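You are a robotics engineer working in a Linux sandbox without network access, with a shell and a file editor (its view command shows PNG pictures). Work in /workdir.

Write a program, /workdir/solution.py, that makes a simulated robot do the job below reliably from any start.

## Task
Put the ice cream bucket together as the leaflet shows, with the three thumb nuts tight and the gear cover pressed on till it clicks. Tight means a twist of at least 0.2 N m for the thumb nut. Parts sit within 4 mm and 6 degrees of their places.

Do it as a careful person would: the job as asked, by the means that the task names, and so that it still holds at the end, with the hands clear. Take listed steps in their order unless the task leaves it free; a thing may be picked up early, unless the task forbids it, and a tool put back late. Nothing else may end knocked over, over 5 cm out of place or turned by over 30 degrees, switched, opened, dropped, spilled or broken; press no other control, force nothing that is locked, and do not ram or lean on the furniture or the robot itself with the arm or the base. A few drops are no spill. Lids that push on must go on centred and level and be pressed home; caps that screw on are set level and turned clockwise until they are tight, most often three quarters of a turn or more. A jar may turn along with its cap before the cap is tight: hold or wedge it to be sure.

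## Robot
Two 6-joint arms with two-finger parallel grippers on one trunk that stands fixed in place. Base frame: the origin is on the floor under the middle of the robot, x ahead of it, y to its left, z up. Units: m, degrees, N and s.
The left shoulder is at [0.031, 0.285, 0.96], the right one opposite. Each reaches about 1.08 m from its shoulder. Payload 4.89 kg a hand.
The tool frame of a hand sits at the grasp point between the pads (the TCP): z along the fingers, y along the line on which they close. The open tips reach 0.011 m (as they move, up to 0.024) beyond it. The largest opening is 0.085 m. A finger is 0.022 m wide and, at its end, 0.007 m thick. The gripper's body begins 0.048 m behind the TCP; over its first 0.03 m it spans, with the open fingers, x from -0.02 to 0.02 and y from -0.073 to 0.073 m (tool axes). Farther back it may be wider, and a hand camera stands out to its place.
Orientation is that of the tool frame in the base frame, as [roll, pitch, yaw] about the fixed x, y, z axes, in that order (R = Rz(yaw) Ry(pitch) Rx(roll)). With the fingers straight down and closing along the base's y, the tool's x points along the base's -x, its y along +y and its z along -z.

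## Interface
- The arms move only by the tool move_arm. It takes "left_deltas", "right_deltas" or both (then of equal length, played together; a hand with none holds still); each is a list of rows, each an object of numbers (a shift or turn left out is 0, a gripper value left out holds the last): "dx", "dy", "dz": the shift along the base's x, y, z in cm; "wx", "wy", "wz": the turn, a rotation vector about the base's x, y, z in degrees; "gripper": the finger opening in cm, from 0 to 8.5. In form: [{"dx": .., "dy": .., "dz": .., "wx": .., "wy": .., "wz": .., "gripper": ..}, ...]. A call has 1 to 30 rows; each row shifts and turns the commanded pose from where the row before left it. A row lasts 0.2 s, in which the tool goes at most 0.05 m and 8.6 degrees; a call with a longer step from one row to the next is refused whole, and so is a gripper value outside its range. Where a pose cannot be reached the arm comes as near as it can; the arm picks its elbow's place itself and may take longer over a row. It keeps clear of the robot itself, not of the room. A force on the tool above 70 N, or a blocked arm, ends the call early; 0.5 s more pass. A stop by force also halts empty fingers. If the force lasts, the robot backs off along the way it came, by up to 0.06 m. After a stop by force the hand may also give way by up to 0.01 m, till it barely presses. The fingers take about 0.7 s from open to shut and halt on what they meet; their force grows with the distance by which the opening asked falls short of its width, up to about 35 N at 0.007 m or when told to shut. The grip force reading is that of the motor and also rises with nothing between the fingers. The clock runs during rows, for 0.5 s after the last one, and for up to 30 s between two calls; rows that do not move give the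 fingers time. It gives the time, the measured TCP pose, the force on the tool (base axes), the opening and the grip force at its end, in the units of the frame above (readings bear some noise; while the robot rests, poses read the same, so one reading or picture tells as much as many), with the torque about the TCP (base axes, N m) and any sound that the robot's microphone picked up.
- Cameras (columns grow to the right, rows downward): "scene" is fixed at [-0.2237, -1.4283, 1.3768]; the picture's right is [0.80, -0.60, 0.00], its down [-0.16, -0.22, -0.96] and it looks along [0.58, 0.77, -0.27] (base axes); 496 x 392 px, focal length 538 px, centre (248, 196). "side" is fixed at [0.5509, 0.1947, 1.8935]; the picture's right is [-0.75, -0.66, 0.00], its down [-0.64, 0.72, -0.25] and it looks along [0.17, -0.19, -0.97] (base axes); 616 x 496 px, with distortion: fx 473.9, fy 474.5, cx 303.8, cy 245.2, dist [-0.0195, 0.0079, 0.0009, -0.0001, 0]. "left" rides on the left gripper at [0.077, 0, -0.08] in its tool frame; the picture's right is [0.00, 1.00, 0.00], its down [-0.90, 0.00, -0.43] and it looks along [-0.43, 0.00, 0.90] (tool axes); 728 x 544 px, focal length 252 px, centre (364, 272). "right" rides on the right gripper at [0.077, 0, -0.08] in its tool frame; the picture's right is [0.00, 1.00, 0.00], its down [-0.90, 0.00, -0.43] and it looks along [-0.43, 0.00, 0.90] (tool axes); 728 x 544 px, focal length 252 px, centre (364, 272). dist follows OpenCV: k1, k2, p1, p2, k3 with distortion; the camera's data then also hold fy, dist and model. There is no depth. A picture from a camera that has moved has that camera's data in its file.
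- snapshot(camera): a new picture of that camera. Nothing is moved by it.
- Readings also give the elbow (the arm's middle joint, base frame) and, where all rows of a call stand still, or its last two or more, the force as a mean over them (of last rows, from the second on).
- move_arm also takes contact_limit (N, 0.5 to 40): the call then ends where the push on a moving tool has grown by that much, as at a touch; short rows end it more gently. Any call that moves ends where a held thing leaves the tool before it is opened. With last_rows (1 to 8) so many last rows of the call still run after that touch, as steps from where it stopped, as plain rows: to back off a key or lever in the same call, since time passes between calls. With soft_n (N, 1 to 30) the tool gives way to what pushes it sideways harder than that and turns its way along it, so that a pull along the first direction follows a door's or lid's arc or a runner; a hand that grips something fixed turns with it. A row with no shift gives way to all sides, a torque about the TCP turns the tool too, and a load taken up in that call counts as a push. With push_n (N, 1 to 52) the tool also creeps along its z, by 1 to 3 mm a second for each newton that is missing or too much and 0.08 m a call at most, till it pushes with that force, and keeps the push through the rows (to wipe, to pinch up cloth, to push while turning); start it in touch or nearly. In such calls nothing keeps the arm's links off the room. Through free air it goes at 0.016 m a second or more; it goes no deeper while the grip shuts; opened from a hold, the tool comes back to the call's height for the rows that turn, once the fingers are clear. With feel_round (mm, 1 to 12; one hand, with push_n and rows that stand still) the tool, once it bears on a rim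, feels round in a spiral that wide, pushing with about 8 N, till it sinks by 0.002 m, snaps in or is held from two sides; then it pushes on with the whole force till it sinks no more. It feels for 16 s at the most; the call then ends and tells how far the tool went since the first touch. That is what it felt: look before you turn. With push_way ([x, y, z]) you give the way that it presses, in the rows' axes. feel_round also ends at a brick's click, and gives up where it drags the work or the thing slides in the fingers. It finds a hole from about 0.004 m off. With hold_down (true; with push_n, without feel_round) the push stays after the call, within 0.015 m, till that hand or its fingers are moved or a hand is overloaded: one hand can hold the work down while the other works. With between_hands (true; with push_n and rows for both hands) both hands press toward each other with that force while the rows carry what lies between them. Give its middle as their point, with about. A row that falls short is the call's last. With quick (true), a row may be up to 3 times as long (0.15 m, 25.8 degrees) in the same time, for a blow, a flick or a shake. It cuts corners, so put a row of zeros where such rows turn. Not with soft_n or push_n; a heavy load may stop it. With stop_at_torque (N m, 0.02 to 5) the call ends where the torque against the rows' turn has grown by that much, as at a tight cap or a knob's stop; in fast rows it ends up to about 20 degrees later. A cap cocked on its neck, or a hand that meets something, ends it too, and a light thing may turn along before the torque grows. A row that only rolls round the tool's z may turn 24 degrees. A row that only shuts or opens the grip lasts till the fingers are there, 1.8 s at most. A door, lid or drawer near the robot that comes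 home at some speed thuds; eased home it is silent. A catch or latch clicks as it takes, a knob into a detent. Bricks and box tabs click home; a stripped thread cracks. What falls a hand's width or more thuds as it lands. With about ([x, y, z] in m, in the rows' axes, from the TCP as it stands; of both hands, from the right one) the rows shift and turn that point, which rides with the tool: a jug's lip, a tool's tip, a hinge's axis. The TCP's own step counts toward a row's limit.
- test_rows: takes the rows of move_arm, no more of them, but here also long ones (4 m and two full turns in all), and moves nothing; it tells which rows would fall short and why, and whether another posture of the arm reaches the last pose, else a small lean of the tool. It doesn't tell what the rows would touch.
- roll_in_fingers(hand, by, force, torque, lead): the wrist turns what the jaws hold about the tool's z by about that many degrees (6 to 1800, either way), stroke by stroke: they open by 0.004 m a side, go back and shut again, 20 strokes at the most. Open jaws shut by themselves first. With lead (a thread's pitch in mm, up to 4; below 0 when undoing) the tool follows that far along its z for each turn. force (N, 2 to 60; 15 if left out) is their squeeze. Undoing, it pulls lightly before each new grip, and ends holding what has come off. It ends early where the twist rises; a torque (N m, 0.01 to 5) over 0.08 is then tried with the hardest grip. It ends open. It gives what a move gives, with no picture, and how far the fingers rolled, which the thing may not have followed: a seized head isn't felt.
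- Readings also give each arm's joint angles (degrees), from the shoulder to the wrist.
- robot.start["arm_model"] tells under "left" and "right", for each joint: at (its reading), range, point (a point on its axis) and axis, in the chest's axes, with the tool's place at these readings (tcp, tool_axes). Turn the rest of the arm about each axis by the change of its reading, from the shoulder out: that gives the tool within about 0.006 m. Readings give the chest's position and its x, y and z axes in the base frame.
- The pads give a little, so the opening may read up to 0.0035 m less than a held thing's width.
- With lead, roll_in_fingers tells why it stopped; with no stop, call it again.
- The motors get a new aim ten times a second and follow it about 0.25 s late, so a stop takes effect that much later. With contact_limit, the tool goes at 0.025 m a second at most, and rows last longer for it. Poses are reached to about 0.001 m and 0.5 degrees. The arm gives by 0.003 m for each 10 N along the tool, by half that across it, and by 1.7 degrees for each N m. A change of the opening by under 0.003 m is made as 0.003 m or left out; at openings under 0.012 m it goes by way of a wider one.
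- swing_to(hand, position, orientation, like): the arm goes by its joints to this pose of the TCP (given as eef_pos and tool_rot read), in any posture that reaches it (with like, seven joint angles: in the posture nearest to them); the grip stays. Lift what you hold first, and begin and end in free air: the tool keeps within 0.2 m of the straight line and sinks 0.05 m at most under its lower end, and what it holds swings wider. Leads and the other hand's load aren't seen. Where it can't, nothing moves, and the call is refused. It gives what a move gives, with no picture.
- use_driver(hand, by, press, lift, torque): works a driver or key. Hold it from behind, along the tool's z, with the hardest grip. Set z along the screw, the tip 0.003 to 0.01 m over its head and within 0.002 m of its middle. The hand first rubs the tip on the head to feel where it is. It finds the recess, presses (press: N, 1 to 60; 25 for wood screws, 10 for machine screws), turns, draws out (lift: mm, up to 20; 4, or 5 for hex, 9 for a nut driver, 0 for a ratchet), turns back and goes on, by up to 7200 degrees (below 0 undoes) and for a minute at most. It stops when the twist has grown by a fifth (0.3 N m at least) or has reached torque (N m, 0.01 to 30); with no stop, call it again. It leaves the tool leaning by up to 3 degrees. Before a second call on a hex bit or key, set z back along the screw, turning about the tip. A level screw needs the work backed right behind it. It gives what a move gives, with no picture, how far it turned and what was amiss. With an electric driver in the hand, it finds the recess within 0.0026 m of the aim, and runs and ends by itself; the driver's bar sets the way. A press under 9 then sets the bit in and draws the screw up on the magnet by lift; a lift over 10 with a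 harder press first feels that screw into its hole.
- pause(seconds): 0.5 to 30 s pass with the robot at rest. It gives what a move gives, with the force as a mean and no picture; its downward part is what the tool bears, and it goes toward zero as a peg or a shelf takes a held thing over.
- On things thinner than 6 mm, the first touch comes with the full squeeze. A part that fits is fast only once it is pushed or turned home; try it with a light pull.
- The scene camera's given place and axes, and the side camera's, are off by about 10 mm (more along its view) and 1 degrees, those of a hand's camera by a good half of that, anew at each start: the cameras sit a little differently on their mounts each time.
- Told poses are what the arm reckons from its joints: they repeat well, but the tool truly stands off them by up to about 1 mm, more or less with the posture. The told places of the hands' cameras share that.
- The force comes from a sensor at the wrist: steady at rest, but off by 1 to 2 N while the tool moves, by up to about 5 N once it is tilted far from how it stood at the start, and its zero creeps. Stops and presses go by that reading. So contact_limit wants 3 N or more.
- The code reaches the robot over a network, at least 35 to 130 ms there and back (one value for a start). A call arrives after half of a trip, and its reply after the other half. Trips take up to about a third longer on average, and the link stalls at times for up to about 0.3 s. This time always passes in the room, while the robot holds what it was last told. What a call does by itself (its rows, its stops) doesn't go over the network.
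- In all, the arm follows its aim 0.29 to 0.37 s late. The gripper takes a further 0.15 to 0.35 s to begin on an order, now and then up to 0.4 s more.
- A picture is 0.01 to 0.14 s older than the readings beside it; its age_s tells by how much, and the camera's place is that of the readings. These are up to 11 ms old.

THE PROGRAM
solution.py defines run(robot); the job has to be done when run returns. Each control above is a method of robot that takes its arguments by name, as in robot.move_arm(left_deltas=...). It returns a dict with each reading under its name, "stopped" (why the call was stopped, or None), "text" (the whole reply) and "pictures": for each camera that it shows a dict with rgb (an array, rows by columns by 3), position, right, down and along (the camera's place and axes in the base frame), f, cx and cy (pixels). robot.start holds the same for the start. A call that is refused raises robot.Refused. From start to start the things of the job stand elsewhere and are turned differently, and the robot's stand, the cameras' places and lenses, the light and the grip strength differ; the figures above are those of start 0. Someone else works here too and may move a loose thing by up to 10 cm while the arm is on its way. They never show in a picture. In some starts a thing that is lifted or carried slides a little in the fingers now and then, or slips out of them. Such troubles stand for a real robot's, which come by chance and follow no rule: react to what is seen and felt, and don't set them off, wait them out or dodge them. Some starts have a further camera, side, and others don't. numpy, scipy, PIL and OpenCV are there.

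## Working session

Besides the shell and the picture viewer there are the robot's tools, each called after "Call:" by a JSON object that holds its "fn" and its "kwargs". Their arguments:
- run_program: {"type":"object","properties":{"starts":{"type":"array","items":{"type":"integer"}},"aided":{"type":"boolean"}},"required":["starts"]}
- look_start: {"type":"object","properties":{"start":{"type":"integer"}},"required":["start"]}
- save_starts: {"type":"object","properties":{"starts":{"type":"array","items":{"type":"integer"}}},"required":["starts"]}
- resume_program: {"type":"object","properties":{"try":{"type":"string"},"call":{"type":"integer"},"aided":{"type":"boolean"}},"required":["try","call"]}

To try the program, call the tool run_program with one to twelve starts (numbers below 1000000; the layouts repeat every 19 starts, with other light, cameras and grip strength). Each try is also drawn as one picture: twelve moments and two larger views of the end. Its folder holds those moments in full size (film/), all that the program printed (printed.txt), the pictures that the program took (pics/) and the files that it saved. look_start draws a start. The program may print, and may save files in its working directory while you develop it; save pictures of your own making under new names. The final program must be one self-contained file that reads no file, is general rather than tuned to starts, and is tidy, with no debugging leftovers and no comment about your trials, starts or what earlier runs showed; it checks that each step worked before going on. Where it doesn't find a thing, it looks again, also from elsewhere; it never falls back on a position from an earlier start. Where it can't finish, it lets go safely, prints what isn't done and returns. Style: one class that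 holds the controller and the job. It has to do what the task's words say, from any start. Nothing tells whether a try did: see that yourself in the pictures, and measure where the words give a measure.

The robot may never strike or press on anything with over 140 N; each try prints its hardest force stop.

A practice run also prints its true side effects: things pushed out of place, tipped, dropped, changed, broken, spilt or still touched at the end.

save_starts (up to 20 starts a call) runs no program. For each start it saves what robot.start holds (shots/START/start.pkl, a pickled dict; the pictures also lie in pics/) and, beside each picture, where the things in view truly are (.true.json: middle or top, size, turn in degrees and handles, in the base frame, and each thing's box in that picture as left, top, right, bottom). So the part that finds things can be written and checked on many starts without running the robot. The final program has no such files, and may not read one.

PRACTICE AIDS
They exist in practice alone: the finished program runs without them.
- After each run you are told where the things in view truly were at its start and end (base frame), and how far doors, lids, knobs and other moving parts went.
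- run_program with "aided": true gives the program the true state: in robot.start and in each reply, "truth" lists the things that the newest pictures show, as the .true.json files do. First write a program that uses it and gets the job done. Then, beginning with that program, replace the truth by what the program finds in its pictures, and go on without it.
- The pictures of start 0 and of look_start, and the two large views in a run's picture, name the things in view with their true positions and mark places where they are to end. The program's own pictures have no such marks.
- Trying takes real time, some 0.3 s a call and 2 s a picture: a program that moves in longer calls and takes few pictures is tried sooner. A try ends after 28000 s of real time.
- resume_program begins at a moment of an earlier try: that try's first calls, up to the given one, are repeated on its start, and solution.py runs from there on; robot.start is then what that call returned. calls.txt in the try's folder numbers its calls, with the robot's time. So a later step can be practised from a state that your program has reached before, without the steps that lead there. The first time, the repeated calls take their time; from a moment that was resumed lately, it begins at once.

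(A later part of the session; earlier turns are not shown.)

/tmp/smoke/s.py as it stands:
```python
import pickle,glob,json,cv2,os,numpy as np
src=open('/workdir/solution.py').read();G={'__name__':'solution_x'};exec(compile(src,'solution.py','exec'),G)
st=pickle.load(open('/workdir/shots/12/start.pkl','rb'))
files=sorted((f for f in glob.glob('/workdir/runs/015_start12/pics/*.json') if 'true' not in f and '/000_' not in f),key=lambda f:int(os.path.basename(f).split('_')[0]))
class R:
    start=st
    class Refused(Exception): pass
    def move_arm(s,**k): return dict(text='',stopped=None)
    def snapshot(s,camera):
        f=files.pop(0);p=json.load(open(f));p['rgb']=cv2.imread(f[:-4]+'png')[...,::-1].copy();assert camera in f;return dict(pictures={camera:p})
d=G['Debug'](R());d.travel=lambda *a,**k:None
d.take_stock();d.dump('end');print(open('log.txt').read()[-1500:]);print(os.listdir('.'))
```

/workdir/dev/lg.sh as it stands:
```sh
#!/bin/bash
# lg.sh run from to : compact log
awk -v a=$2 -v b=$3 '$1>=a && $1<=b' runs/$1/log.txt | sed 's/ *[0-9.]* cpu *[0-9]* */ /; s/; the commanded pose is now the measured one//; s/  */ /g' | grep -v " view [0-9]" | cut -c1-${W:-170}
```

```bash
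cd /workdir; (mkdir -p /tmp/smoke; cd /tmp/smoke; timeout 400 python s.py > /tmp/smoke/out.txt 2>&1) & (timeout 500 python dev/fake.py 20 22 23 24 25 26 27 28 29 33 > /tmp/fake_out.txt 2>&1); wait; cat /tmp/smoke/out.txt; cut -c1-330 /tmp/fake_out.txt
```

```text
2.7   19.3]
   4    0.0 cpu   1  view 4 settled [ 217.9 -342.8  -11.2]
   5    0.0 cpu   1  view 5 settled [ 257.5 -181.6  -31. ]
   6    0.0 cpu   1  view 6 settled [257.9  36.6 -30.9]
   7    0.0 cpu   1  view 7 settled [ 296.3 -113.7  -12. ]
   7    0.0 cpu   1  > park
   8    0.0 cpu   1  view 8 settled [  52.2 -230.3   65.8]
   9    0.0 cpu   1  view 9 settled [ 292.5 -300.7   26.6]
  10    0.0 cpu   1  view 10 settled [292.6  -1.3  26.7]
  11    0.0 cpu   1  view 11 settled [172.4  99.7  -3.3]
  12    0.0 cpu   1  view 12 settled [214.  -60.3 -24.8]
  13    0.0 cpu   1  view 13 settled [ 213.9 -280.2  -25. ]
  14    0.0 cpu   1  view 14 settled [ 253.9 -131.2   -3.9]
  14    0.0 cpu  34  FOUND bucket [723.8  58.  739.9] -177 
  14    0.0 cpu  34  FOUND frame [845.2 443.6 740.2] 93 
  14    0.0 cpu  34  FOUND rest [ 726.6 -313.   739.9] -99 
  14    0.0 cpu  34  FOUND can [ 975.7 -259.7  739.9] 0 
  14    0.0 cpu  34  FOUND lid [1002.3 -457.3  740. ] 0 
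  14    0.0 cpu  34  FOUND cover [992.3 -65.3 740.1] 0 
  14    0.0 cpu  34  FOUND dasher [ 725.3 -145.8  740. ] 111 
  14    0.0 cpu  34  FOUND gear [634. 388. 740.] 0 
  14    0.0 cpu  34  FOUND nut [662.8 264.  740. ] 0 
  14    0.0 cpu  34  FOUND nut [645.1 469.8 740. ] 0 
  14    0.0 cpu  34  FOUND nut [776.7 255.2 740. ] 0 
  14    0.0 cpu  34  FOUND crank [ 739.1 -243.3  833.3] -100 
  14    0.0 cpu  34  MOUNT left [-4.8  1.  11.9] [ 0.6  0.2 -0.6]
  14    0.0 cpu  34  MOUNT right [-3.9 -0.8  6. ] [-0.7 -0.1  0. ]

['end.pkl', 'log.txt', 'views.pkl', 's.py', 'out.txt']
20 15s rows 1719 nut:l0/38 >(0.68 0.25) bucket:r0/30 pull(-0.10 0.04)->(0.69 -0.02) can:r30/80 >(0.87 -0.15) can:r0/36 dasher:r0/33 lid:r0/29 frame:l0/33 nut:l0/33 nut:l0/31 nut:l0/32 gear:l0/36 crank:r0/31 (5 views) cover:r0/38
22 11s rows 1679 bucket:r0/38 pull(-0.06 0.02)->(0.72 -0.08) can:r30/73 >(0.92 -0.25) can:r0/36 dasher:r30/81 >(0.90 -0.20) dasher:r0/34 lid:r0/30 frame:l0/37 nut:l0/35 nut:l0/27 nut:r0/35 gear:l0/39 crank:r29/38 (4 views) cover:r0/28
23 16s rows 1982 nut:l0/39 >(0.73 0.18) nut:l0/42 >(0.73 0.43) nut:r10/58 >(0.80 -0.35) bucket:r0/32 pull(-0.12 -0.08)->(0.73 -0.05) can:r50/115 >(0.80 -0.35) can:r0/34 dasher:r0/38 lid:r0/29 frame:l0/33 nut:r0/31 nut:r0/37 nut:l0/31 gear:l0/38 crank:r0/31 (5 views) cover:r0/33
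24 9s rows 1634 bucket:r0/34 pull(-0.04 0.06)->(0.74 -0.04) can:r40/93 >(0.90 -0.20) can:r0/37 dasher:r0/35 lid:r0/31 frame:l0/33 nut:r0/45 nut:l0/38 nut:l0/27 gear:l0/39 crank:r0/31 (5 views) cover:r0/28
25 12s rows 1812 nut:l0/43 >(0.73 0.25) nut:l0/39 >(0.75 0.13) bucket:r0/30 pull(-0.10 0.08)->(0.75 -0.06) can:r0/38 dasher:r0/33 lid:r10/41 frame:l0/35 nut:r0/51 nut:l0/33 nut:l0/31 gear:l0/40 crank:r0/31 (5 views) cover:r0/36
26 11s rows 1721 nut:l0/34 >(0.73 0.15) bucket:r0/40 pull(-0.14 0.02)->(0.69 -0.03) can:r0/36 dasher:r0/30 lid:r40/92 >(0.95 -0.35) lid:r0/31 frame:l0/32 nut:l0/34 nut:l0/30 nut:l0/35 gear:l0/36 crank:r29/32 (5 views) cover:r0/32
27 12s rows 1902 crank:r29/56 >(0.92 -0.60) nut:l0/34 >(0.73 0.13) bucket:r0/45 pull(-0.12 0.00)->(0.74 -0.06) can:r40/109 >(0.80 -0.25) can:r0/34 dasher:r0/40 lid:r0/29 frame:l0/31 nut:r0/37 nut:l0/33 nut:l0/29 gear:l0/38 crank:r29/41 (5 views) cover:r0/31
28 12s rows 1783 crank:r29/54 >(0.64 -0.55) nut:l0/31 >(0.73 0.15) bucket:r0/33 pull(-0.12 -0.04)->(0.73 -0.07) can:r20/66 dasher:r0/30 lid:r10/40 frame:l0/33 nut:l0/35 nut:l0/34 nut:r0/35 gear:l0/38 crank:r29/29 (5 views) cover:r0/32
29 12s rows 1741 crank:r19/59 >(0.68 -0.52) nut:l0/43 >(0.70 0.35) bucket:r10/48 pull(-0.14 0.00)->(0.70 -0.01) can:r0/38 dasher:r0/31 lid:r0/28 frame:l0/36 nut:l0/33 nut:l0/28 nut:l0/35 gear:l0/36 crank:r29/33 (5 views) cover:r0/35
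33 10s rows 1539 can:r10/54 dasher:r0/30 lid:r0/40 frame:l0/38 nut:l20/79 >(0.90 0.10) nut:l0/41 nut:l0/28 nut:r0/38 gear:l0/37 crank:r0/41 (5 views) cover:r0/30
```

Call:
{"fn": "run_program", "kwargs": {"starts": [40,47,49,51,52,53,54,55,56,57,58,59], "aided": true}}

```text
start 40: the program ran to its end; ended at 1322 s after 444 calls; force stops 0; side effects: none; picture: runs/017_start40/film.png
truly, at the start (base frame, m): ice cream bucket middle [0.724, -0.104, 0.827], turned -94.0 degrees; cream can middle [0.953, -0.277, 0.797], turned 33.0 degrees; dasher middle [0.779, -0.322, 0.822], turned -146.0 degrees; can lid middle [0.987, -0.469, 0.754], turned -100.0 degrees; gear frame middle [0.831, 0.21, 0.763], turned 0.0 degrees; crown gear middle [0.636, 0.424, 0.751], turned -76.0 degrees; bucket crank middle [0.639, -0.418, 0.802], turned -91.0 degrees; gear cover middle [0.75, -0.491, 0.773], turned -43.0 degrees; thumb nut middle [0.618, 0.211, 0.748], turned 128.0 degrees; thumb nut middle [0.719, 0.048, 0.748], turned -174.0 degrees; thumb nut middle [0.823, 0.375, 0.748], turned 123.0 degrees; crank rest middle [0.64, -0.387, 0.792], turned -91.0 degrees
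truly, at the end (base frame, m): ice cream bucket middle [0.686, -0.095, 0.827], turned -91.0 degrees; cream can middle [0.686, -0.107, 0.813], turned 47.0 degrees; dasher middle [0.685, -0.107, 0.842], turned -92.0 degrees; can lid middle [0.685, -0.107, 0.875], turned -72.0 degrees; gear frame middle [0.686, -0.102, 0.915], turned -91.0 degrees; crown gear middle [0.686, -0.107, 0.915], turned -121.0 degrees; bucket crank middle [0.684, -0.21, 0.896], turned -92.0 degrees; gear cover middle [0.686, -0.107, 0.937], turned -82.0 degrees; thumb nut middle [0.688, 0.006, 0.912], turned 82.0 degrees; thumb nut middle [0.794, -0.139, 0.912], turned 138.0 degrees; thumb nut middle [0.576, -0.133, 0.912], turned 60.0 degrees; crank rest middle [0.641, -0.387, 0.792], turned -92.0 degrees
the can slipped out of the fingers; trying again
the gear slipped out of the fingers; trying again
built 11 t 1322 cpu 84 calls 444

start 47: the program ran to its end; ended at 1252 s after 387 calls; force stops 0; side effects: none; picture: runs/017_start47/film.png
truly, at the start (base frame, m): ice cream bucket middle [0.833, -0.028, 0.827], turned -1.0 degrees; cream can middle [1.02, -0.301, 0.797], turned -151.0 degrees; dasher middle [0.77, -0.286, 0.822], turned -51.0 degrees; can lid middle [0.99, -0.461, 0.754], turned 46.0 degrees; gear frame middle [0.813, 0.262, 0.763], turned 96.0 degrees; crown gear middle [0.663, 0.444, 0.751], turned 9.0 degrees; bucket crank middle [0.662, -0.14, 0.766], turned 92.0 degrees; gear cover middle [0.801, -0.453, 0.773], turned 34.0 degrees; thumb nut middle [0.645, 0.073, 0.748], turned -171.0 degrees; thumb nut middle [0.651, 0.012, 0.748], turned -86.0 degrees; thumb nut middle [0.639, 0.13, 0.748], turned 84.0 degrees; crank rest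 middle [0.653, -0.361, 0.792], turned -90.0 degrees
truly, at the end (base frame, m): ice cream bucket middle [0.752, 0.033, 0.827], turned -2.0 degrees; cream can middle [0.764, 0.032, 0.813], turned -122.0 degrees; dasher middle [0.765, 0.034, 0.843], turned -2.0 degrees; can lid middle [0.764, 0.033, 0.875], turned 89.0 degrees; gear frame middle [0.759, 0.035, 0.915], turned -2.0 degrees; crown gear middle [0.765, 0.034, 0.915], turned -23.0 degrees; bucket crank middle [0.867, 0.03, 0.896], turned -2.0 degrees; gear cover middle [0.765, 0.034, 0.937], turned -3.0 degrees; thumb nut middle [0.79, -0.077, 0.912], turned 141.0 degrees; thumb nut middle [0.798, 0.141, 0.912], turned -118.0 degrees; thumb nut middle [0.652, 0.037, 0.912], turned 51.0 degrees; crank rest middle [0.653, -0.361, 0.792], turned -90.0 degrees
the frame does not show in the fingers as it should; trying again
built 11 t 1252 cpu 83 calls 387

start 49: the program ran to its end; ended at 1187 s after 358 calls; force stops 0; side effects: none; picture: runs/017_start49/film.png
truly, at the start (base frame, m): ice cream bucket middle [0.801, -0.001, 0.827], turned 1.0 degrees; cream can middle [0.865, -0.256, 0.797], turned -81.0 degrees; dasher middle [0.65, -0.249, 0.822], turned 30.0 degrees; can lid middle [1.026, -0.262, 0.754], turned 46.0 degrees; gear frame middle [0.836, 0.294, 0.763], turned -85.0 degrees; crown gear middle [0.63, 0.398, 0.751], turned 101.0 degrees; bucket crank middle [0.635, -0.429, 0.802], turned -87.0 degrees; gear cover middle [0.756, -0.388, 0.773], turned -96.0 degrees; thumb nut middle [0.597, 0.247, 0.748], turned -74.0 degrees; thumb nut middle [0.637, 0.041, 0.748], turned 154.0 degrees; thumb nut middle [0.647, 0.329, 0.748], turned -111.0 degrees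; crank rest middle [0.633, -0.398, 0.792], turned -87.0 degrees
truly, at the end (base frame, m): ice cream bucket middle [0.7, -0.005, 0.827], turned -2.0 degrees; cream can middle [0.712, -0.005, 0.813], turned -69.0 degrees; dasher middle [0.712, -0.004, 0.843], turned -1.0 degrees; can lid middle [0.712, -0.004, 0.875], turned 63.0 degrees; gear frame middle [0.706, -0.004, 0.915], turned -2.0 degrees; crown gear middle [0.711, -0.004, 0.915], turned 64.0 degrees; bucket crank middle [0.815, -0.007, 0.896], turned -1.0 degrees; gear cover middle [0.711, -0.004, 0.937], turned -1.0 degrees; thumb nut middle [0.599, -0.002, 0.912], turned -114.0 degrees; thumb nut middle [0.744, 0.103, 0.912], turned 124.0 degrees; thumb nut middle [0.738, -0.115, 0.912], turned -171.0 degrees; crank rest middle [0.633, -0.398, 0.792], turned -87.0 degrees
built 11 t 1187 cpu 71 calls 358

start 51: the program ran to its end; ended at 1301 s after 467 calls; force stops 0; side effects: none; picture: runs/017_start51/film.png
truly, at the start (base frame, m): ice cream bucket middle [0.725, 0.021, 0.827], turned -86.0 degrees; cream can middle [0.949, -0.032, 0.797], turned -71.0 degrees; dasher middle [0.69, -0.182, 0.822], turned 60.0 degrees; can lid middle [1.046, -0.258, 0.754], turned 66.0 degrees; gear frame middle [0.809, 0.3, 0.763], turned 84.0 degrees; crown gear middle [0.63, 0.381, 0.751], turned 83.0 degrees; bucket crank middle [0.638, -0.354, 0.802], turned -105.0 degrees; gear cover middle [0.835, -0.31, 0.773], turned 120.0 degrees; thumb nut middle [0.891, 0.117, 0.748], turned -65.0 degrees; thumb nut middle [0.6, 0.308, 0.748], turned -6.0 degrees; thumb nut middle [0.615, 0.515, 0.748], turned -23.0 degrees; crank rest middle [0.646, -0.324, 0.792], turned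 -105.0 degrees
truly, at the end (base frame, m): ice cream bucket middle [0.682, 0.028, 0.827], turned -83.0 degrees; cream can middle [0.684, 0.015, 0.813], turned -60.0 degrees; dasher middle [0.684, 0.016, 0.842], turned 97.0 degrees; can lid middle [0.685, 0.016, 0.875], turned 87.0 degrees; gear frame middle [0.684, 0.021, 0.915], turned -83.0 degrees; crown gear middle [0.685, 0.016, 0.915], turned 44.0 degrees; bucket crank middle [0.697, -0.087, 0.896], turned -83.0 degrees; gear cover middle [0.685, 0.016, 0.937], turned -82.0 degrees; thumb nut middle [0.796, 0.0, 0.912], turned -98.0 degrees; thumb nut middle [0.671, 0.128, 0.912], turned -58.0 degrees; thumb nut middle [0.579, -0.025, 0.912], turned -108.0 degrees; crank rest middle [0.646, -0.324, 0.792], turned -105.0 degrees
the frame does not sit right; trying again
the nut slipped out of the fingers; trying again
the crank does not show in the fingers as it should; trying again
the cover did not click; trying again
built 11 t 1301 cpu 89 calls 467

start 52: the program ran to its end; ended at 1144 s after 421 calls; force stops 0; side effects: none; picture: runs/017_start52/film.png
truly, at the start (base frame, m): ice cream bucket middle [0.748, -0.033, 0.827], turned 1.0 degrees; cream can middle [0.975, -0.158, 0.797], turned -17.0 degrees; dasher middle [0.796, -0.234, 0.822], turned -20.0 degrees; can lid middle [0.97, -0.367, 0.754], turned -145.0 degrees; gear frame middle [0.835, 0.291, 0.763], turned -98.0 degrees; crown gear middle [0.642, 0.418, 0.751], turned 103.0 degrees; bucket crank middle [0.634, -0.409, 0.802], turned -117.0 degrees; gear cover middle [0.781, -0.391, 0.773], turned 1.0 degrees; thumb nut middle [0.609, 0.282, 0.748], turned -61.0 degrees; thumb nut middle [0.961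, 0.03, 0.748], turned 115.0 degrees; thumb nut middle [0.63, 0.194, 0.748], turned 80.0 degrees; crank rest middle [0.649, -0.381, 0.792], turned -117.0 degrees
truly, at the end (base frame, m): ice cream bucket middle [0.692, 0.106, 0.827], turned 2.0 degrees; cream can middle [0.704, 0.105, 0.813], turned -1.0 degrees; dasher middle [0.706, 0.106, 0.842], turned 3.0 degrees; can lid middle [0.705, 0.105, 0.875], turned -128.0 degrees; gear frame middle [0.7, 0.107, 0.915], turned 2.0 degrees; crown gear middle [0.642, 0.418, 0.751], turned 103.0 degrees; bucket crank middle [0.634, -0.409, 0.802], turned -117.0 degrees; gear cover middle [0.781, -0.391, 0.773], turned 1.0 degrees; thumb nut middle [0.707, 0.204, 0.754], turned 14.0 degrees; thumb nut middle [0.729, 0.217, 0.912], turned 89.0 degrees; thumb nut middle [0.591, 0.103, 0.912], turned 37.0 degrees; crank rest middle [0.649, -0.381, 0.792], turned -117.0 degrees
the nut slipped out of the fingers; trying again
the nut slipped out of the fingers; trying again
the nut slipped out of the fingers; trying again
the nut is not where it was; trying again
the nut is lost. Not done: nut, gear, crank, cover
built 7 t 1144 cpu 80 calls 421

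start 53: the program ran to its end; ended at 617 s after 223 calls; force stops 0; side effects: none; picture: runs/017_start53/film.png
truly, at the start (base frame, m): ice cream bucket middle [0.879, 0.01, 0.827], turned 93.0 degrees; cream can middle [0.953, -0.188, 0.797], turned -109.0 degrees; dasher middle [0.814, -0.253, 0.822], turned -154.0 degrees; can lid middle [0.975, -0.342, 0.754], turned 13.0 degrees; gear frame middle [0.888, 0.35, 0.763], turned -86.0 degrees; crown gear middle [0.686, 0.093, 0.751], turned -76.0 degrees; bucket crank middle [0.696, -0.236, 0.802], turned -84.0 degrees; gear cover middle [0.833, -0.385, 0.773], turned -32.0 degrees; thumb nut middle [0.706, -0.098, 0.748], turned 108.0 degrees; thumb nut middle [0.905, 0.527, 0.748], turned 110.0 degrees; thumb nut middle [0.708, 0.17, 0.748], turned -136.0 degrees; crank rest middle [0.693, -0.205, 0.792], turned -84.0 degrees
truly, at the end (base frame, m): ice cream bucket middle [0.741, 0.052, 0.827], turned 95.0 degrees; cream can middle [0.74, 0.064, 0.813], turned -90.0 degrees; dasher middle [0.74, 0.064, 0.842], turned -85.0 degrees; can lid middle [0.74, 0.064, 0.875], turned 48.0 degrees; gear frame middle [0.74, 0.058, 0.915], turned 95.0 degrees; crown gear middle [0.724, 0.376, 0.751], turned -61.0 degrees; bucket crank middle [0.696, -0.236, 0.802], turned -84.0 degrees; gear cover middle [0.833, -0.385, 0.773], turned -32.0 degrees; thumb nut middle [0.706, -0.098, 0.748], turned 108.0 degrees; thumb nut middle [0.905, 0.527, 0.748], turned 110.0 degrees; thumb nut middle [0.629, 0.084, 0.912], turned -148.0 degrees
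the bucket can not be taken by its rim. Not done: nut, nut, gear, crank, cover
built 6 t 617 cpu 64 calls 223

start 54: the program ran to its end; ended at 1248 s after 398 calls; force stops 0; side effects: none; picture: runs/017_start54/film.png
truly, at the start (base frame, m): ice cream bucket middle [0.841, -0.069, 0.827], turned -87.0 degrees; cream can middle [0.999, -0.276, 0.797], turned -46.0 degrees; dasher middle [0.784, -0.28, 0.822], turned -154.0 degrees; can lid middle [0.828, -0.558, 0.754], turned -76.0 degrees; gear frame middle [0.878, 0.213, 0.763], turned -91.0 degrees; crown gear middle [0.725, 0.429, 0.751], turned -150.0 degrees; bucket crank middle [0.657, -0.239, 0.766], turned 99.0 degrees; gear cover middle [0.825, -0.427, 0.773], turned -91.0 degrees; thumb nut middle [0.651, 0.077, 0.748], turned -148.0 degrees; thumb nut middle [0.706, 0.126, 0.748], turned -170.0 degrees; thumb nut middle [0.693, 0.247, 0.748], turned -87.0 degrees; crank rest middle [0.703, -0.411, 0.792], turned -90.0 degrees
truly, at the end (base frame, m): ice cream bucket middle [0.727, -0.028, 0.827], turned -86.0 degrees; cream can middle [0.727, -0.041, 0.813], turned -28.0 degrees; dasher middle [0.727, -0.041, 0.842], turned -86.0 degrees; can lid middle [0.727, -0.041, 0.875], turned -43.0 degrees; gear frame middle [0.727, -0.036, 0.915], turned -86.0 degrees; crown gear middle [0.727, -0.041, 0.915], turned 169.0 degrees; bucket crank middle [0.735, -0.144, 0.896], turned -86.0 degrees; gear cover middle [0.727, -0.041, 0.937], turned -88.0 degrees; thumb nut middle [0.621, -0.077, 0.912], turned 169.0 degrees; thumb nut middle [0.838, -0.062, 0.912], turned -173.0 degrees; thumb nut middle [0.72, 0.073, 0.912], turned -144.0 degrees; crank rest middle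 [0.703, -0.411, 0.792], turned -90.0 degrees
built 11 t 1248 cpu 82 calls 398

start 55: the program ran to its end; ended at 1323 s after 443 calls; force stops 0; side effects: none; picture: runs/017_start55/film.png
truly, at the start (base frame, m): ice cream bucket middle [0.784, -0.03, 0.827], turned -8.0 degrees; cream can middle [1.006, -0.236, 0.797], turned 35.0 degrees; dasher middle [0.814, -0.301, 0.822], turned -102.0 degrees; can lid middle [0.963, -0.41, 0.754], turned -24.0 degrees; gear frame middle [0.842, 0.283, 0.763], turned 103.0 degrees; crown gear middle [0.643, 0.22, 0.751], turned -41.0 degrees; bucket crank middle [0.656, -0.399, 0.802], turned -72.0 degrees; gear cover middle [0.779, -0.418, 0.773], turned 62.0 degrees; thumb nut middle [0.701, -0.269, 0.748], turned -145.0 degrees; thumb nut middle [0.613, 0.014, 0.748], turned -138.0 degrees; thumb nut middle [0.608, 0.293, 0.748], turned -44.0 degrees; crank rest middle [0.646, -0.37, 0.792], turned -72.0 degrees
truly, at the end (base frame, m): ice cream bucket middle [0.707, -0.008, 0.827], turned -6.0 degrees; cream can middle [0.719, -0.009, 0.813], turned 60.0 degrees; dasher middle [0.72, -0.01, 0.843], turned -6.0 degrees; can lid middle [0.719, -0.01, 0.875], turned 5.0 degrees; gear frame middle [0.714, -0.009, 0.915], turned -6.0 degrees; crown gear middle [0.719, -0.011, 0.915], turned -63.0 degrees; bucket crank middle [0.822, -0.021, 0.896], turned -6.0 degrees; gear cover middle [0.719, -0.01, 0.937], turned -5.0 degrees; thumb nut middle [0.736, -0.121, 0.912], turned 13.0 degrees; thumb nut middle [0.607, 0.003, 0.912], turned -169.0 degrees; thumb nut middle [0.76, 0.096, 0.912], turned -96.0 degrees; crank rest middle [0.646, -0.369, 0.792], turned -72.0 degrees
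the nut slipped out of the fingers; trying again
the nut slipped out of the fingers; trying again
the nut is not where it was; trying again
the cover slipped out of the fingers; trying again
built 11 t 1323 cpu 94 calls 443

start 56: the program ran to its end; ended at 1198 s after 387 calls; force stops 0; side effects: none; picture: runs/017_start56/film.png
truly, at the start (base frame, m): ice cream bucket middle [0.836, -0.089, 0.827], turned -100.0 degrees; cream can middle [1.017, -0.325, 0.797], turned 22.0 degrees; dasher middle [0.876, -0.33, 0.822], turned -154.0 degrees; can lid middle [0.964, -0.5, 0.754], turned -53.0 degrees; gear frame middle [0.846, 0.286, 0.763], turned -2.0 degrees; crown gear middle [0.662, 0.414, 0.751], turned 144.0 degrees; bucket crank middle [0.645, -0.484, 0.802], turned -113.0 degrees; gear cover middle [0.802, -0.489, 0.773], turned 119.0 degrees; thumb nut middle [0.646, 0.284, 0.748], turned 113.0 degrees; thumb nut middle [0.779, 0.108, 0.748], turned -36.0 degrees; thumb nut middle [0.71, 0.114, 0.748], turned 84.0 degrees; crank rest middle [0.658, -0.455, 0.792], turned -113.0 degrees
truly, at the end (base frame, m): ice cream bucket middle [0.739, -0.05, 0.827], turned -97.0 degrees; cream can middle [0.738, -0.061, 0.813], turned 44.0 degrees; dasher middle [0.737, -0.062, 0.842], turned -97.0 degrees; can lid middle [0.738, -0.062, 0.875], turned -19.0 degrees; gear frame middle [0.738, -0.056, 0.915], turned -97.0 degrees; crown gear middle [0.738, -0.062, 0.915], turned 108.0 degrees; bucket crank middle [0.725, -0.165, 0.896], turned -97.0 degrees; gear cover middle [0.737, -0.062, 0.937], turned -96.0 degrees; thumb nut middle [0.626, -0.077, 0.912], turned 60.0 degrees; thumb nut middle [0.843, -0.104, 0.912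], turned -27.0 degrees; thumb nut middle [0.752, 0.051, 0.912], turned 31.0 degrees; crank rest middle [0.658, -0.455, 0.792], turned -114.0 degrees
the hand met something on its way to the cover; trying again
built 11 t 1198 cpu 77 calls 387

start 57: the program ran to its end; ended at 1183 s after 378 calls; force stops 0; side effects: none; picture: runs/017_start57/film.png
truly, at the start (base frame, m): ice cream bucket middle [0.802, -0.027, 0.827], turned -86.0 degrees; cream can middle [0.972, -0.258, 0.797], turned 86.0 degrees; dasher middle [0.814, -0.256, 0.822], turned -167.0 degrees; can lid middle [1.03, -0.455, 0.754], turned -57.0 degrees; gear frame middle [0.855, 0.244, 0.763], turned -92.0 degrees; crown gear middle [0.649, 0.295, 0.751], turned -29.0 degrees; bucket crank middle [0.663, -0.405, 0.802], turned -100.0 degrees; gear cover middle [0.787, -0.459, 0.773], turned -41.0 degrees; thumb nut middle [0.633, 0.027, 0.748], turned 9.0 degrees; thumb nut middle [0.634, 0.111, 0.748], turned 32.0 degrees; thumb nut middle [0.641, 0.426, 0.748], turned 74.0 degrees; crank rest middle [0.668, -0.374, 0.792], turned -100.0 degrees
truly, at the end (base frame, m): ice cream bucket middle [0.68, -0.119, 0.827], turned -83.0 degrees; cream can middle [0.681, -0.13, 0.813], turned 123.0 degrees; dasher middle [0.682, -0.132, 0.842], turned -83.0 degrees; can lid middle [0.682, -0.131, 0.875], turned -36.0 degrees; gear frame middle [0.681, -0.127, 0.915], turned -83.0 degrees; crown gear middle [0.682, -0.132, 0.915], turned -67.0 degrees; bucket crank middle [0.695, -0.233, 0.896], turned -83.0 degrees; gear cover middle [0.682, -0.132, 0.937], turned -81.0 degrees; thumb nut middle [0.793, -0.147, 0.912], turned 58.0 degrees; thumb nut middle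 [0.668, -0.019, 0.912], turned -10.0 degrees; thumb nut middle [0.576, -0.173, 0.912], turned -13.0 degrees; crank rest middle [0.67, -0.374, 0.792], turned -100.0 degrees
built 11 t 1183 cpu 80 calls 378

start 58: the program ran to its end; ended at 1977 s after 601 calls; force stops 0; side effects: none; picture: runs/017_start58/film.png
truly, at the start (base frame, m): ice cream bucket middle [0.801, -0.056, 0.827], turned -179.0 degrees; cream can middle [1.063, -0.201, 0.797], turned 156.0 degrees; dasher middle [0.839, -0.302, 0.822], turned -145.0 degrees; can lid middle [0.869, -0.465, 0.754], turned 166.0 degrees; gear frame middle [0.856, 0.214, 0.763], turned -92.0 degrees; crown gear middle [0.668, 0.368, 0.751], turned -53.0 degrees; bucket crank middle [0.631, -0.427, 0.802], turned -96.0 degrees; gear cover middle [0.605, -0.178, 0.773], turned -19.0 degrees; thumb nut middle [0.824, 0.455, 0.748], turned -174.0 degrees; thumb nut middle [0.652, 0.176, 0.748], turned -38.0 degrees; thumb nut middle [0.604, 0.021, 0.748], turned -19.0 degrees; crank rest middle [0.634, -0.395, 0.792], turned -96.0 degrees
truly, at the end (base frame, m): ice cream bucket middle [0.702, -0.015, 0.827], turned -179.0 degrees; cream can middle [0.689, -0.015, 0.813], turned 178.0 degrees; dasher middle [0.69, -0.016, 0.842], turned -178.0 degrees; can lid middle [0.689, -0.016, 0.875], turned -162.0 degrees; gear frame middle [0.695, -0.016, 0.915], turned -179.0 degrees; crown gear middle [0.69, -0.016, 0.915], turned -77.0 degrees; bucket crank middle [0.587, -0.017, 0.896], turned -179.0 degrees; gear cover middle [0.69, -0.016, 0.937], turned -180.0 degrees; thumb nut middle [0.658, 0.093, 0.912], turned 70.0 degrees; thumb nut middle [0.663, -0.125, 0.912], turned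 -94.0 degrees; thumb nut middle [0.803, -0.013, 0.912], turned -46.0 degrees; crank rest middle [0.634, -0.395, 0.792], turned -96.0 degrees
the nut slipped out of the fingers; trying again
the nut slipped out of the fingers; trying again
the nut does not get tight; trying again
the nut does not show in the fingers as it should; trying again
the nut slipped out of the fingers; trying again
the crank does not sit right; trying again
built 11 t 1977 cpu 111 calls 601

start 59: the program ran to its end; ended at 1289 s after 447 calls; force stops 0; side effects: none; picture: runs/017_start59/film.png
truly, at the start (base frame, m): ice cream bucket middle [0.724, -0.104, 0.827], turned -94.0 degrees; cream can middle [0.953, -0.277, 0.797], turned 33.0 degrees; dasher middle [0.779, -0.322, 0.822], turned -146.0 degrees; can lid middle [0.987, -0.469, 0.754], turned -100.0 degrees; gear frame middle [0.831, 0.21, 0.763], turned 0.0 degrees; crown gear middle [0.636, 0.424, 0.751], turned -76.0 degrees; bucket crank middle [0.639, -0.418, 0.802], turned -91.0 degrees; gear cover middle [0.75, -0.491, 0.773], turned -43.0 degrees; thumb nut middle [0.618, 0.211, 0.748], turned 128.0 degrees; thumb nut middle [0.719, 0.048, 0.748], turned -174.0 degrees; thumb nut middle [0.823, 0.375, 0.748], turned 123.0 degrees; crank rest middle [0.64, -0.387, 0.792], turned -91.0 degrees
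truly, at the end (base frame, m): ice cream bucket middle [0.708, -0.1, 0.827], turned -92.0 degrees; cream can middle [0.708, -0.112, 0.813], turned 47.0 degrees; dasher middle [0.708, -0.112, 0.843], turned -93.0 degrees; can lid middle [0.708, -0.112, 0.875], turned -72.0 degrees; gear frame middle [0.709, -0.107, 0.915], turned -92.0 degrees; crown gear middle [0.708, -0.112, 0.915], turned -123.0 degrees; bucket crank middle [0.705, -0.213, 0.896], turned -92.0 degrees; gear cover middle [0.708, -0.112, 0.937], turned -89.0 degrees; thumb nut middle [0.711, 0.001, 0.912], turned -15.0 degrees; thumb nut middle [0.816, -0.145, 0.912], turned 138.0 degrees; thumb nut middle [0.598, -0.138, 0.912], turned 61.0 degrees; crank rest middle [0.641, -0.387, 0.792], turned -91.0 degrees
the dasher is not where it was; trying again
built 11 t 1289 cpu 91 calls 447
```

```bash
cd /workdir; for s in 40 47 51 52 53 55 56 58 59; do echo "== $s"; grep -n '!!' runs/017_start$s/log.txt | cut -c1-150; done; dev/lg.sh 017_start40 395 444
```

```text
== 40
85:  52  130.0 cpu  42   !! Mishap the can slipped out of the fingers
516: 278 1022.4 cpu  64   !! Mishap the gear slipped out of the fingers
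== 47
306: 168  358.4 cpu  54   !! Mishap the frame does not show in the fingers as it should
== 51
318: 169  322.4 cpu  55   !! Mishap the frame does not sit right
351: 187  354.6 cpu  57   !! Mishap the nut slipped out of the fingers
615: 329 1057.5 cpu  70   !! Mishap the crank does not show in the fingers as it should
745: 399 1192.3 cpu  81   !! Mishap the cover did not click
== 52
451: 241  768.2 cpu  56   !! Mishap the nut slipped out of the fingers
480: 257  795.5 cpu  57   !! Mishap the nut slipped out of the fingers
544: 293  865.8 cpu  60   !! Mishap the nut slipped out of the fingers
591: 318  929.0 cpu  70    !! Mishap the nut is not where it was
710: 420 1138.2 cpu  80    !! Impasse the nut is lost
== 53
415: 222  607.7 cpu  64     !! Impasse the bucket can not be taken by its rim
== 55
432: 233  775.7 cpu  60   !! Mishap the nut slipped out of the fingers
459: 247  803.2 cpu  65    !! Mishap the nut slipped out of the fingers
476: 255  818.8 cpu  66   !! Mishap the nut is not where it was
732: 393 1234.0 cpu  88   !! Mishap the cover slipped out of the fingers
== 56
615: 325 1086.6 cpu  69   !! Mishap the hand met something on its way to the cover
== 58
529: 284  899.2 cpu  64   !! Mishap the nut slipped out of the fingers
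558: 300  929.1 cpu  65   !! Mishap the nut slipped out of the fingers
622: 336 1305.9 cpu  69   !! Mishap the nut does not get tight
657: 353 1332.9 cpu  71   !! Mishap the nut does not show in the fingers as it should
791: 430 1496.7 cpu  92   !! Mishap the nut slipped out of the fingers
1010: 546 1875.4 cpu 105   !! Mishap the crank does not sit right
== 59
86:  50  125.0 cpu  45   !! Mishap the dasher is not where it was
 395 move_arm r 8 [ 751.4 -500. 989. ] gap 39.6 F [-0.2 0.3 -0.2] 
 396 CHECK 0.67/105 True moved [ 0.1 -0.1 0. ] cover err [ 0.4 -1. 0. ] dyaw -0.6 lean 0.0/0
 397 move_arm r 9 [ 751.4 -499.2 862.4] gap 39.6 F [-0.4 0. 0.1] 
 398 CHECK 0.80/164 True moved [-0.4 0.5 0. ] cover err [ 0. -0.6 0. ] dyaw -0.6 lean 0.0/0
 399 move_arm r 15 {'contact_limit': 6} [ 751.5 -499.1 811.6] gap 39.6 F [0.1 0.2 0.3] 
 400 CHECK 0.83/144 True moved [-0.2 0.2 -0. ] cover err [-0.2 -0.4 -0. ] dyaw -0.6 lean 0.0/0
 401 move_arm r 1 [ 751.2 -498.8 813. ] gap 18.1 F [-1.9 1.1 3.7] 
 401 > lift 0.05
 402 move_arm r 9 [ 751.2 -499.2 861.5] gap 18.1 F [-0.9 1. -1.2] 
 403 LOAD 0.86/126 moved [-0. -0.2 0.3] [-0. -0.2 -0. ] cover err [ 0.9 -1. 0.2] dyaw -1.5 lean 0.1/0
 403 > insert None 0.0
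 404 move_arm r 23 [ 686.8 -108. 1041.1] gap 17.6 F [-0.5 -0.5 -1.1] 
 405 LOAD 0.77/124 moved [0.6 0.1 0.2] [ 0.2 0.8 -0. ] cover err [ 0.7 -1.5 -0.6] dyaw -10.1 lean 0.5/0
 405 ASM buc 0.77/184 can 0.32/14 das 0.00/0 lid 0.51/81 fra 0.60/490 nut 0.85/66 nut 0.00/0 nut 0.28/67 gea 0.48/28 cra 0.60/287 moved [ 0.1 -0. 0.2] [ 0.1 0. -0. ] buck
 405 > line_up
 406 move_arm r 9 {'contact_limit': 5} [ 687.3 -108. 1017.1] gap 17.6 F [-0.8 0.6 -0.6] 
 407 LOAD 0.71/124 moved [-0. -0.3 0. ] [ 0.3 -0.1 -0. ] cover err [ 1. -1.6 -0.7] dyaw -10.1 lean 0.6/0
 407 ASM buc 0.80/185 can 0.41/17 das 0.00/0 lid 0.52/77 fra 0.55/461 nut 0.76/66 nut 0.79/29 nut 0.15/67 gea 0.00/0 cra 0.73/217 moved [-0.1 -0.2 -0.1] [-0. -0. -0.] buc
 408 move_arm r 5 {'contact_limit': 5} [ 687.4 -108.1 1016.8] gap 17.6 F [-0.5 -0.4 -0.7] 
 409 LOAD 0.76/124 moved [-0.1 0. 0.1] [ 0. -0.1 -0. ] cover err [ 0.8 -1.4 -0. ] dyaw -9.6 lean 0.3/0
 409 ASM buc 0.79/184 can 0.58/19 das 0.00/0 lid 0.51/78 fra 0.54/448 nut 0.79/66 nut 0.84/33 nut 0.21/67 gea 0.00/0 cra 0.71/220 moved [-0. -0. 0.] [0. 0. 0.] bucket err
 410 move_arm r 5 {'contact_limit': 5} [ 686.3 -108.5 1017.1] gap 17.6 F [-0.4 0.1 -0.7] 
 411 LOAD 0.74/124 moved [ 0.1 0. -0. ] [-0. 0.1 -0. ] cover err [ 0.7 -1.2 -0. ] dyaw -10.2 lean 0.4/1
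 411 ASM buc 0.80/186 can 0.50/19 das 0.00/0 lid 0.52/79 fra 0.53/452 nut 0.79/66 nut 0.76/37 nut 0.12/67 gea 0.00/0 cra 0.71/222 moved [-0.1 0.1 -0. ] [-0. 0. -0.] bucke
 411 > line_up
 412 move_arm r 11 {'contact_limit': 5} [ 687.1 -108.3 985.7] gap 17.6 F [-0.6 0.9 -1. ] 
 413 LOAD 0.79/117 moved [-0.1 0.1 -0.2] [-0.2 -0.1 0. ] cover err [ 0.9 -1.4 -0.2] dyaw -10.2 lean 0.1/1
 413 ASM buc 0.78/333 can 0.59/39 das 0.00/0 lid 0.44/76 fra 0.68/437 nut 0.66/66 nut 0.65/44 nut 0.07/67 gea 0.00/0 cra 0.37/186 moved [ 0.3 -0.4 0.1] [-0.1 -0.1 -0. ] b
 414 move_arm r 5 {'contact_limit': 5} [ 687.1 -108.3 985.6] gap 17.6 F [-0.8 0.6 -1.1] 
 415 LOAD 0.80/117 moved [ 0.1 0. -0.1] [-0.1 0. -0. ] cover err [ 0.9 -1.5 -0.2] dyaw -10.2 lean 0.1/1
 415 ASM buc 0.78/333 can 0.68/39 das 0.00/0 lid 0.44/75 fra 0.67/437 nut 0.68/66 nut 0.65/44 nut 0.08/67 gea 0.00/0 cra 0.39/185 moved [ 0. -0.1 -0.1] [-0. -0. 0.] bucke
 416 move_arm r 5 {'contact_limit': 5} [ 686.3 -108.8 985.8] gap 17.6 F [-0.5 0.5 -0.9] 
 417 LOAD 0.79/116 moved [-0. 0. -0.] [ 0. -0.1 -0. ] cover err [ 0.9 -1.1 0.3] dyaw -10.2 lean 0.1/0
 417 ASM buc 0.79/333 can 0.52/39 das 0.00/0 lid 0.48/76 fra 0.66/450 nut 0.63/66 nut 0.65/46 nut 0.12/67 gea 0.00/0 cra 0.43/189 moved [-0.3 0. -0. ] [-0. 0. -0.] bucket
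 417 > sink 0.009 0.003
 418 move_arm r 9 {'contact_limit': 5} [ 686.6 -109. 983.5] gap 17.6 F [-0.6 0. 0.9] stopped in row 4 (right hand): the force on the tool changed by as much as was asked;
 419 move_arm r 12 {'contact_limit': 15} [ 686.3 -108.2 1020.4] gap 17.6 F [ 0.4 0.2 -1.3] 
 420 LOAD 0.75/124 moved [-0.2 -0.1 0.2] [ 0.2 -0.1 -0. ] cover err [ 0.7 -1.3 -0.5] dyaw -9.7 lean 0.6/0
 420 ASM buc 0.72/185 can 0.50/17 das 0.00/0 lid 0.49/78 fra 0.59/465 nut 0.76/66 nut 0.70/22 nut 0.18/67 gea 0.00/0 cra 0.60/226 moved [0.1 0.5 0.1] [ 0.1 0.1 -0. ] buck
 420 > line_up
 421 move_arm r 5 {'contact_limit': 5} [ 686.8 -108.1 1017.1] gap 17.6 F [-0.3 0. -0.9] 
 422 LOAD 0.74/124 moved [-0.1 -0.1 0.1] [ 0.1 -0. -0. ] cover err [ 0.4 -1. 0.2] dyaw -10.2 lean 0.4/1
 422 ASM buc 0.76/185 can 0.58/19 das 0.00/0 lid 0.48/78 fra 0.64/462 nut 0.70/66 nut 0.83/30 nut 0.17/67 gea 0.00/0 cra 0.54/220 moved [-0.1 0.1 0.1] [ 0. -0. -0.] bucke
 423 move_arm r 5 {'contact_limit': 5} [ 687.5 -108.8 1016.6] gap 17.6 F [-0.5 0. -1.1] 
 424 LOAD 0.76/124 moved [-0.1 -0. -0. ] [-0. -0. 0.] cover err [ 0. -1.1 -0.3] dyaw -10.2 lean 0.5/1
 424 ASM buc 0.76/185 can 0.48/18 das 0.00/0 lid 0.48/77 fra 0.61/442 nut 0.66/66 nut 0.76/33 nut 0.21/67 gea 0.00/0 cra 0.48/218 moved [-0.2 0. -0.2] [0. 0. 0.] bucket e
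 425 move_arm r 5 {'contact_limit': 5} [ 687. -108. 1017.3] gap 17.6 F [-0.7 0.4 -1.5] 
 426 LOAD 0.74/124 moved [0. 0. 0.1] [ 0. -0. -0.] cover err [ 0.1 -1.1 -0.6] dyaw -10.2 lean 0.1/1
 426 ASM buc 0.74/186 can 0.48/18 das 0.00/0 lid 0.47/78 fra 0.61/449 nut 0.77/66 nut 0.79/33 nut 0.15/67 gea 0.00/0 cra 0.50/218 moved [-0. 0. 0.2] [-0. -0. 0.] bucket e
 426 > line_up
 427 move_arm r 11 {'contact_limit': 5} [ 686.3 -107.3 985.5] gap 17.6 F [-0.9 0.4 -0.8] 
 428 LOAD 0.76/118 moved [ 0.2 0.2 -0.2] [-0.3 0.1 0. ] cover err [ 1.1 -1.7 -0.4] dyaw -10.2 lean 0.4/1
 428 ASM buc 0.76/332 can 0.60/37 das 0.00/0 lid 0.48/76 fra 0.67/444 nut 0.68/66 nut 0.67/46 nut 0.07/67 gea 0.00/0 cra 0.44/184 moved [ 0.6 -0.6 -0.3] [-0.1 -0.1 -0. ] 
 429 move_arm r 5 {'contact_limit': 5} [ 687. -108. 985.5] gap 17.6 F [-0.3 -0.1 -0.7] 
 430 LOAD 0.77/118 moved [-0.2 -0. -0. ] [-0. -0.3 -0. ] cover err [ 0.8 -1.1 -0.2] dyaw -10.2 lean 0.4/1
 430 ASM buc 0.79/333 can 0.43/39 das 0.00/0 lid 0.47/76 fra 0.71/437 nut 0.63/66 nut 0.65/44 nut 0.07/67 gea 0.00/0 cra 0.53/186 moved [-0.2 0.2 0.3] [0. 0. 0.] bucket e
 431 move_arm r 5 {'contact_limit': 5} [ 686.8 -107.9 985.9] gap 17.6 F [-1.1 -0.2 -0.5] 
 432 LOAD 0.81/117 moved [ 0.1 -0. -0.1] [0.1 0.1 0. ] cover err [ 0.9 -1.3 0.4] dyaw -10.2 lean 0.4/0
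 432 ASM buc 0.78/334 can 0.60/37 das 0.00/0 lid 0.51/76 fra 0.65/443 nut 0.72/66 nut 0.57/41 nut 0.07/67 gea 0.00/0 cra 0.43/187 moved [-0. 0. -0.1] [-0. -0. 0.] bucket 
 432 > sink 0.009 0.003
 433 move_arm r 9 {'contact_limit': 5} [ 686.6 -108.6 983.2] gap 17.6 F [-0.5 -0.2 0.4] stopped in row 4 (right hand): the force on the tool changed by as much as was ask
 434 move_arm r 3 {'push_n': 7, 'feel_round': 3, 'push_way': [0, 0, -1]} [ 684.1 -107.5 979.2] gap 17.6 F [-0.4 0.8 1.7] stopped in row 3 (right hand): it sank and bears 
 435 move_arm r 5 {'contact_limit': 5} [ 684.5 -107.4 978.7] gap 17.6 F [-0.1 0.8 5.1] 
 435 > press_home cover
 436 move_arm r 12 {'push_n': 28} [ 685.6 -106.9 977.4] gap 17.6 F [-0.8 0.9 27.1] heard: snap
 437 move_arm r 7 [ 685.4 -106.8 976.3] gap 29.3 F [-0.1 1.3 16.8] 
 437 > let_go
 438 move_arm r 1 [ 685.6 -107. 976.8] gap 43.3 F [-0.4 0.1 0.1] 
 439 move_arm r 8 [ 683.9 -107.9 1012.6] gap 43.3 F [-0.6 0.7 -0.6] 
 439 > confirm cover None
 440 move_arm r 6 [ 684.7 -129.9 977. ] gap 85.3 F [-0.8 1. 0. ] 
 442 move_arm r 15 [ 665.6 -113.2 977.5] gap 85.3 F [-0.3 0.5 -0.1] 
 443 ASM buc 0.73/309 can 0.65/60 das 0.00/0 lid 0.43/83 fra 0.67/501 nut 0.64/67 nut 0.60/53 nut 0.11/67 gea 0.00/0 cra 0.42/243 moved [-0.2 -0.4 0.1] [-0. 0. -0.] bucke
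 443 ASM buc 0.81/318 can 0.77/60 das 0.00/0 lid 0.57/89 fra 0.59/461 nut 0.26/73 nut 0.79/61 nut 0.40/68 gea 0.00/0 cra 0.60/250 moved [-0. 0.8 -0.5] [ 0.1 0.2 -0. ] buc
 443 SITS [-0.3 0.3 0.6] [ 0.2 -0.4 -3.2] cover err [ 0.2 -0.9 -0.5] dyaw -12.5 lean 0.4/0
 443 > park
 444 move_arm r 17 [ 448.9 -499.4 1079.9] gap 85.3 F [-0.5 0.9 0.1] 
```

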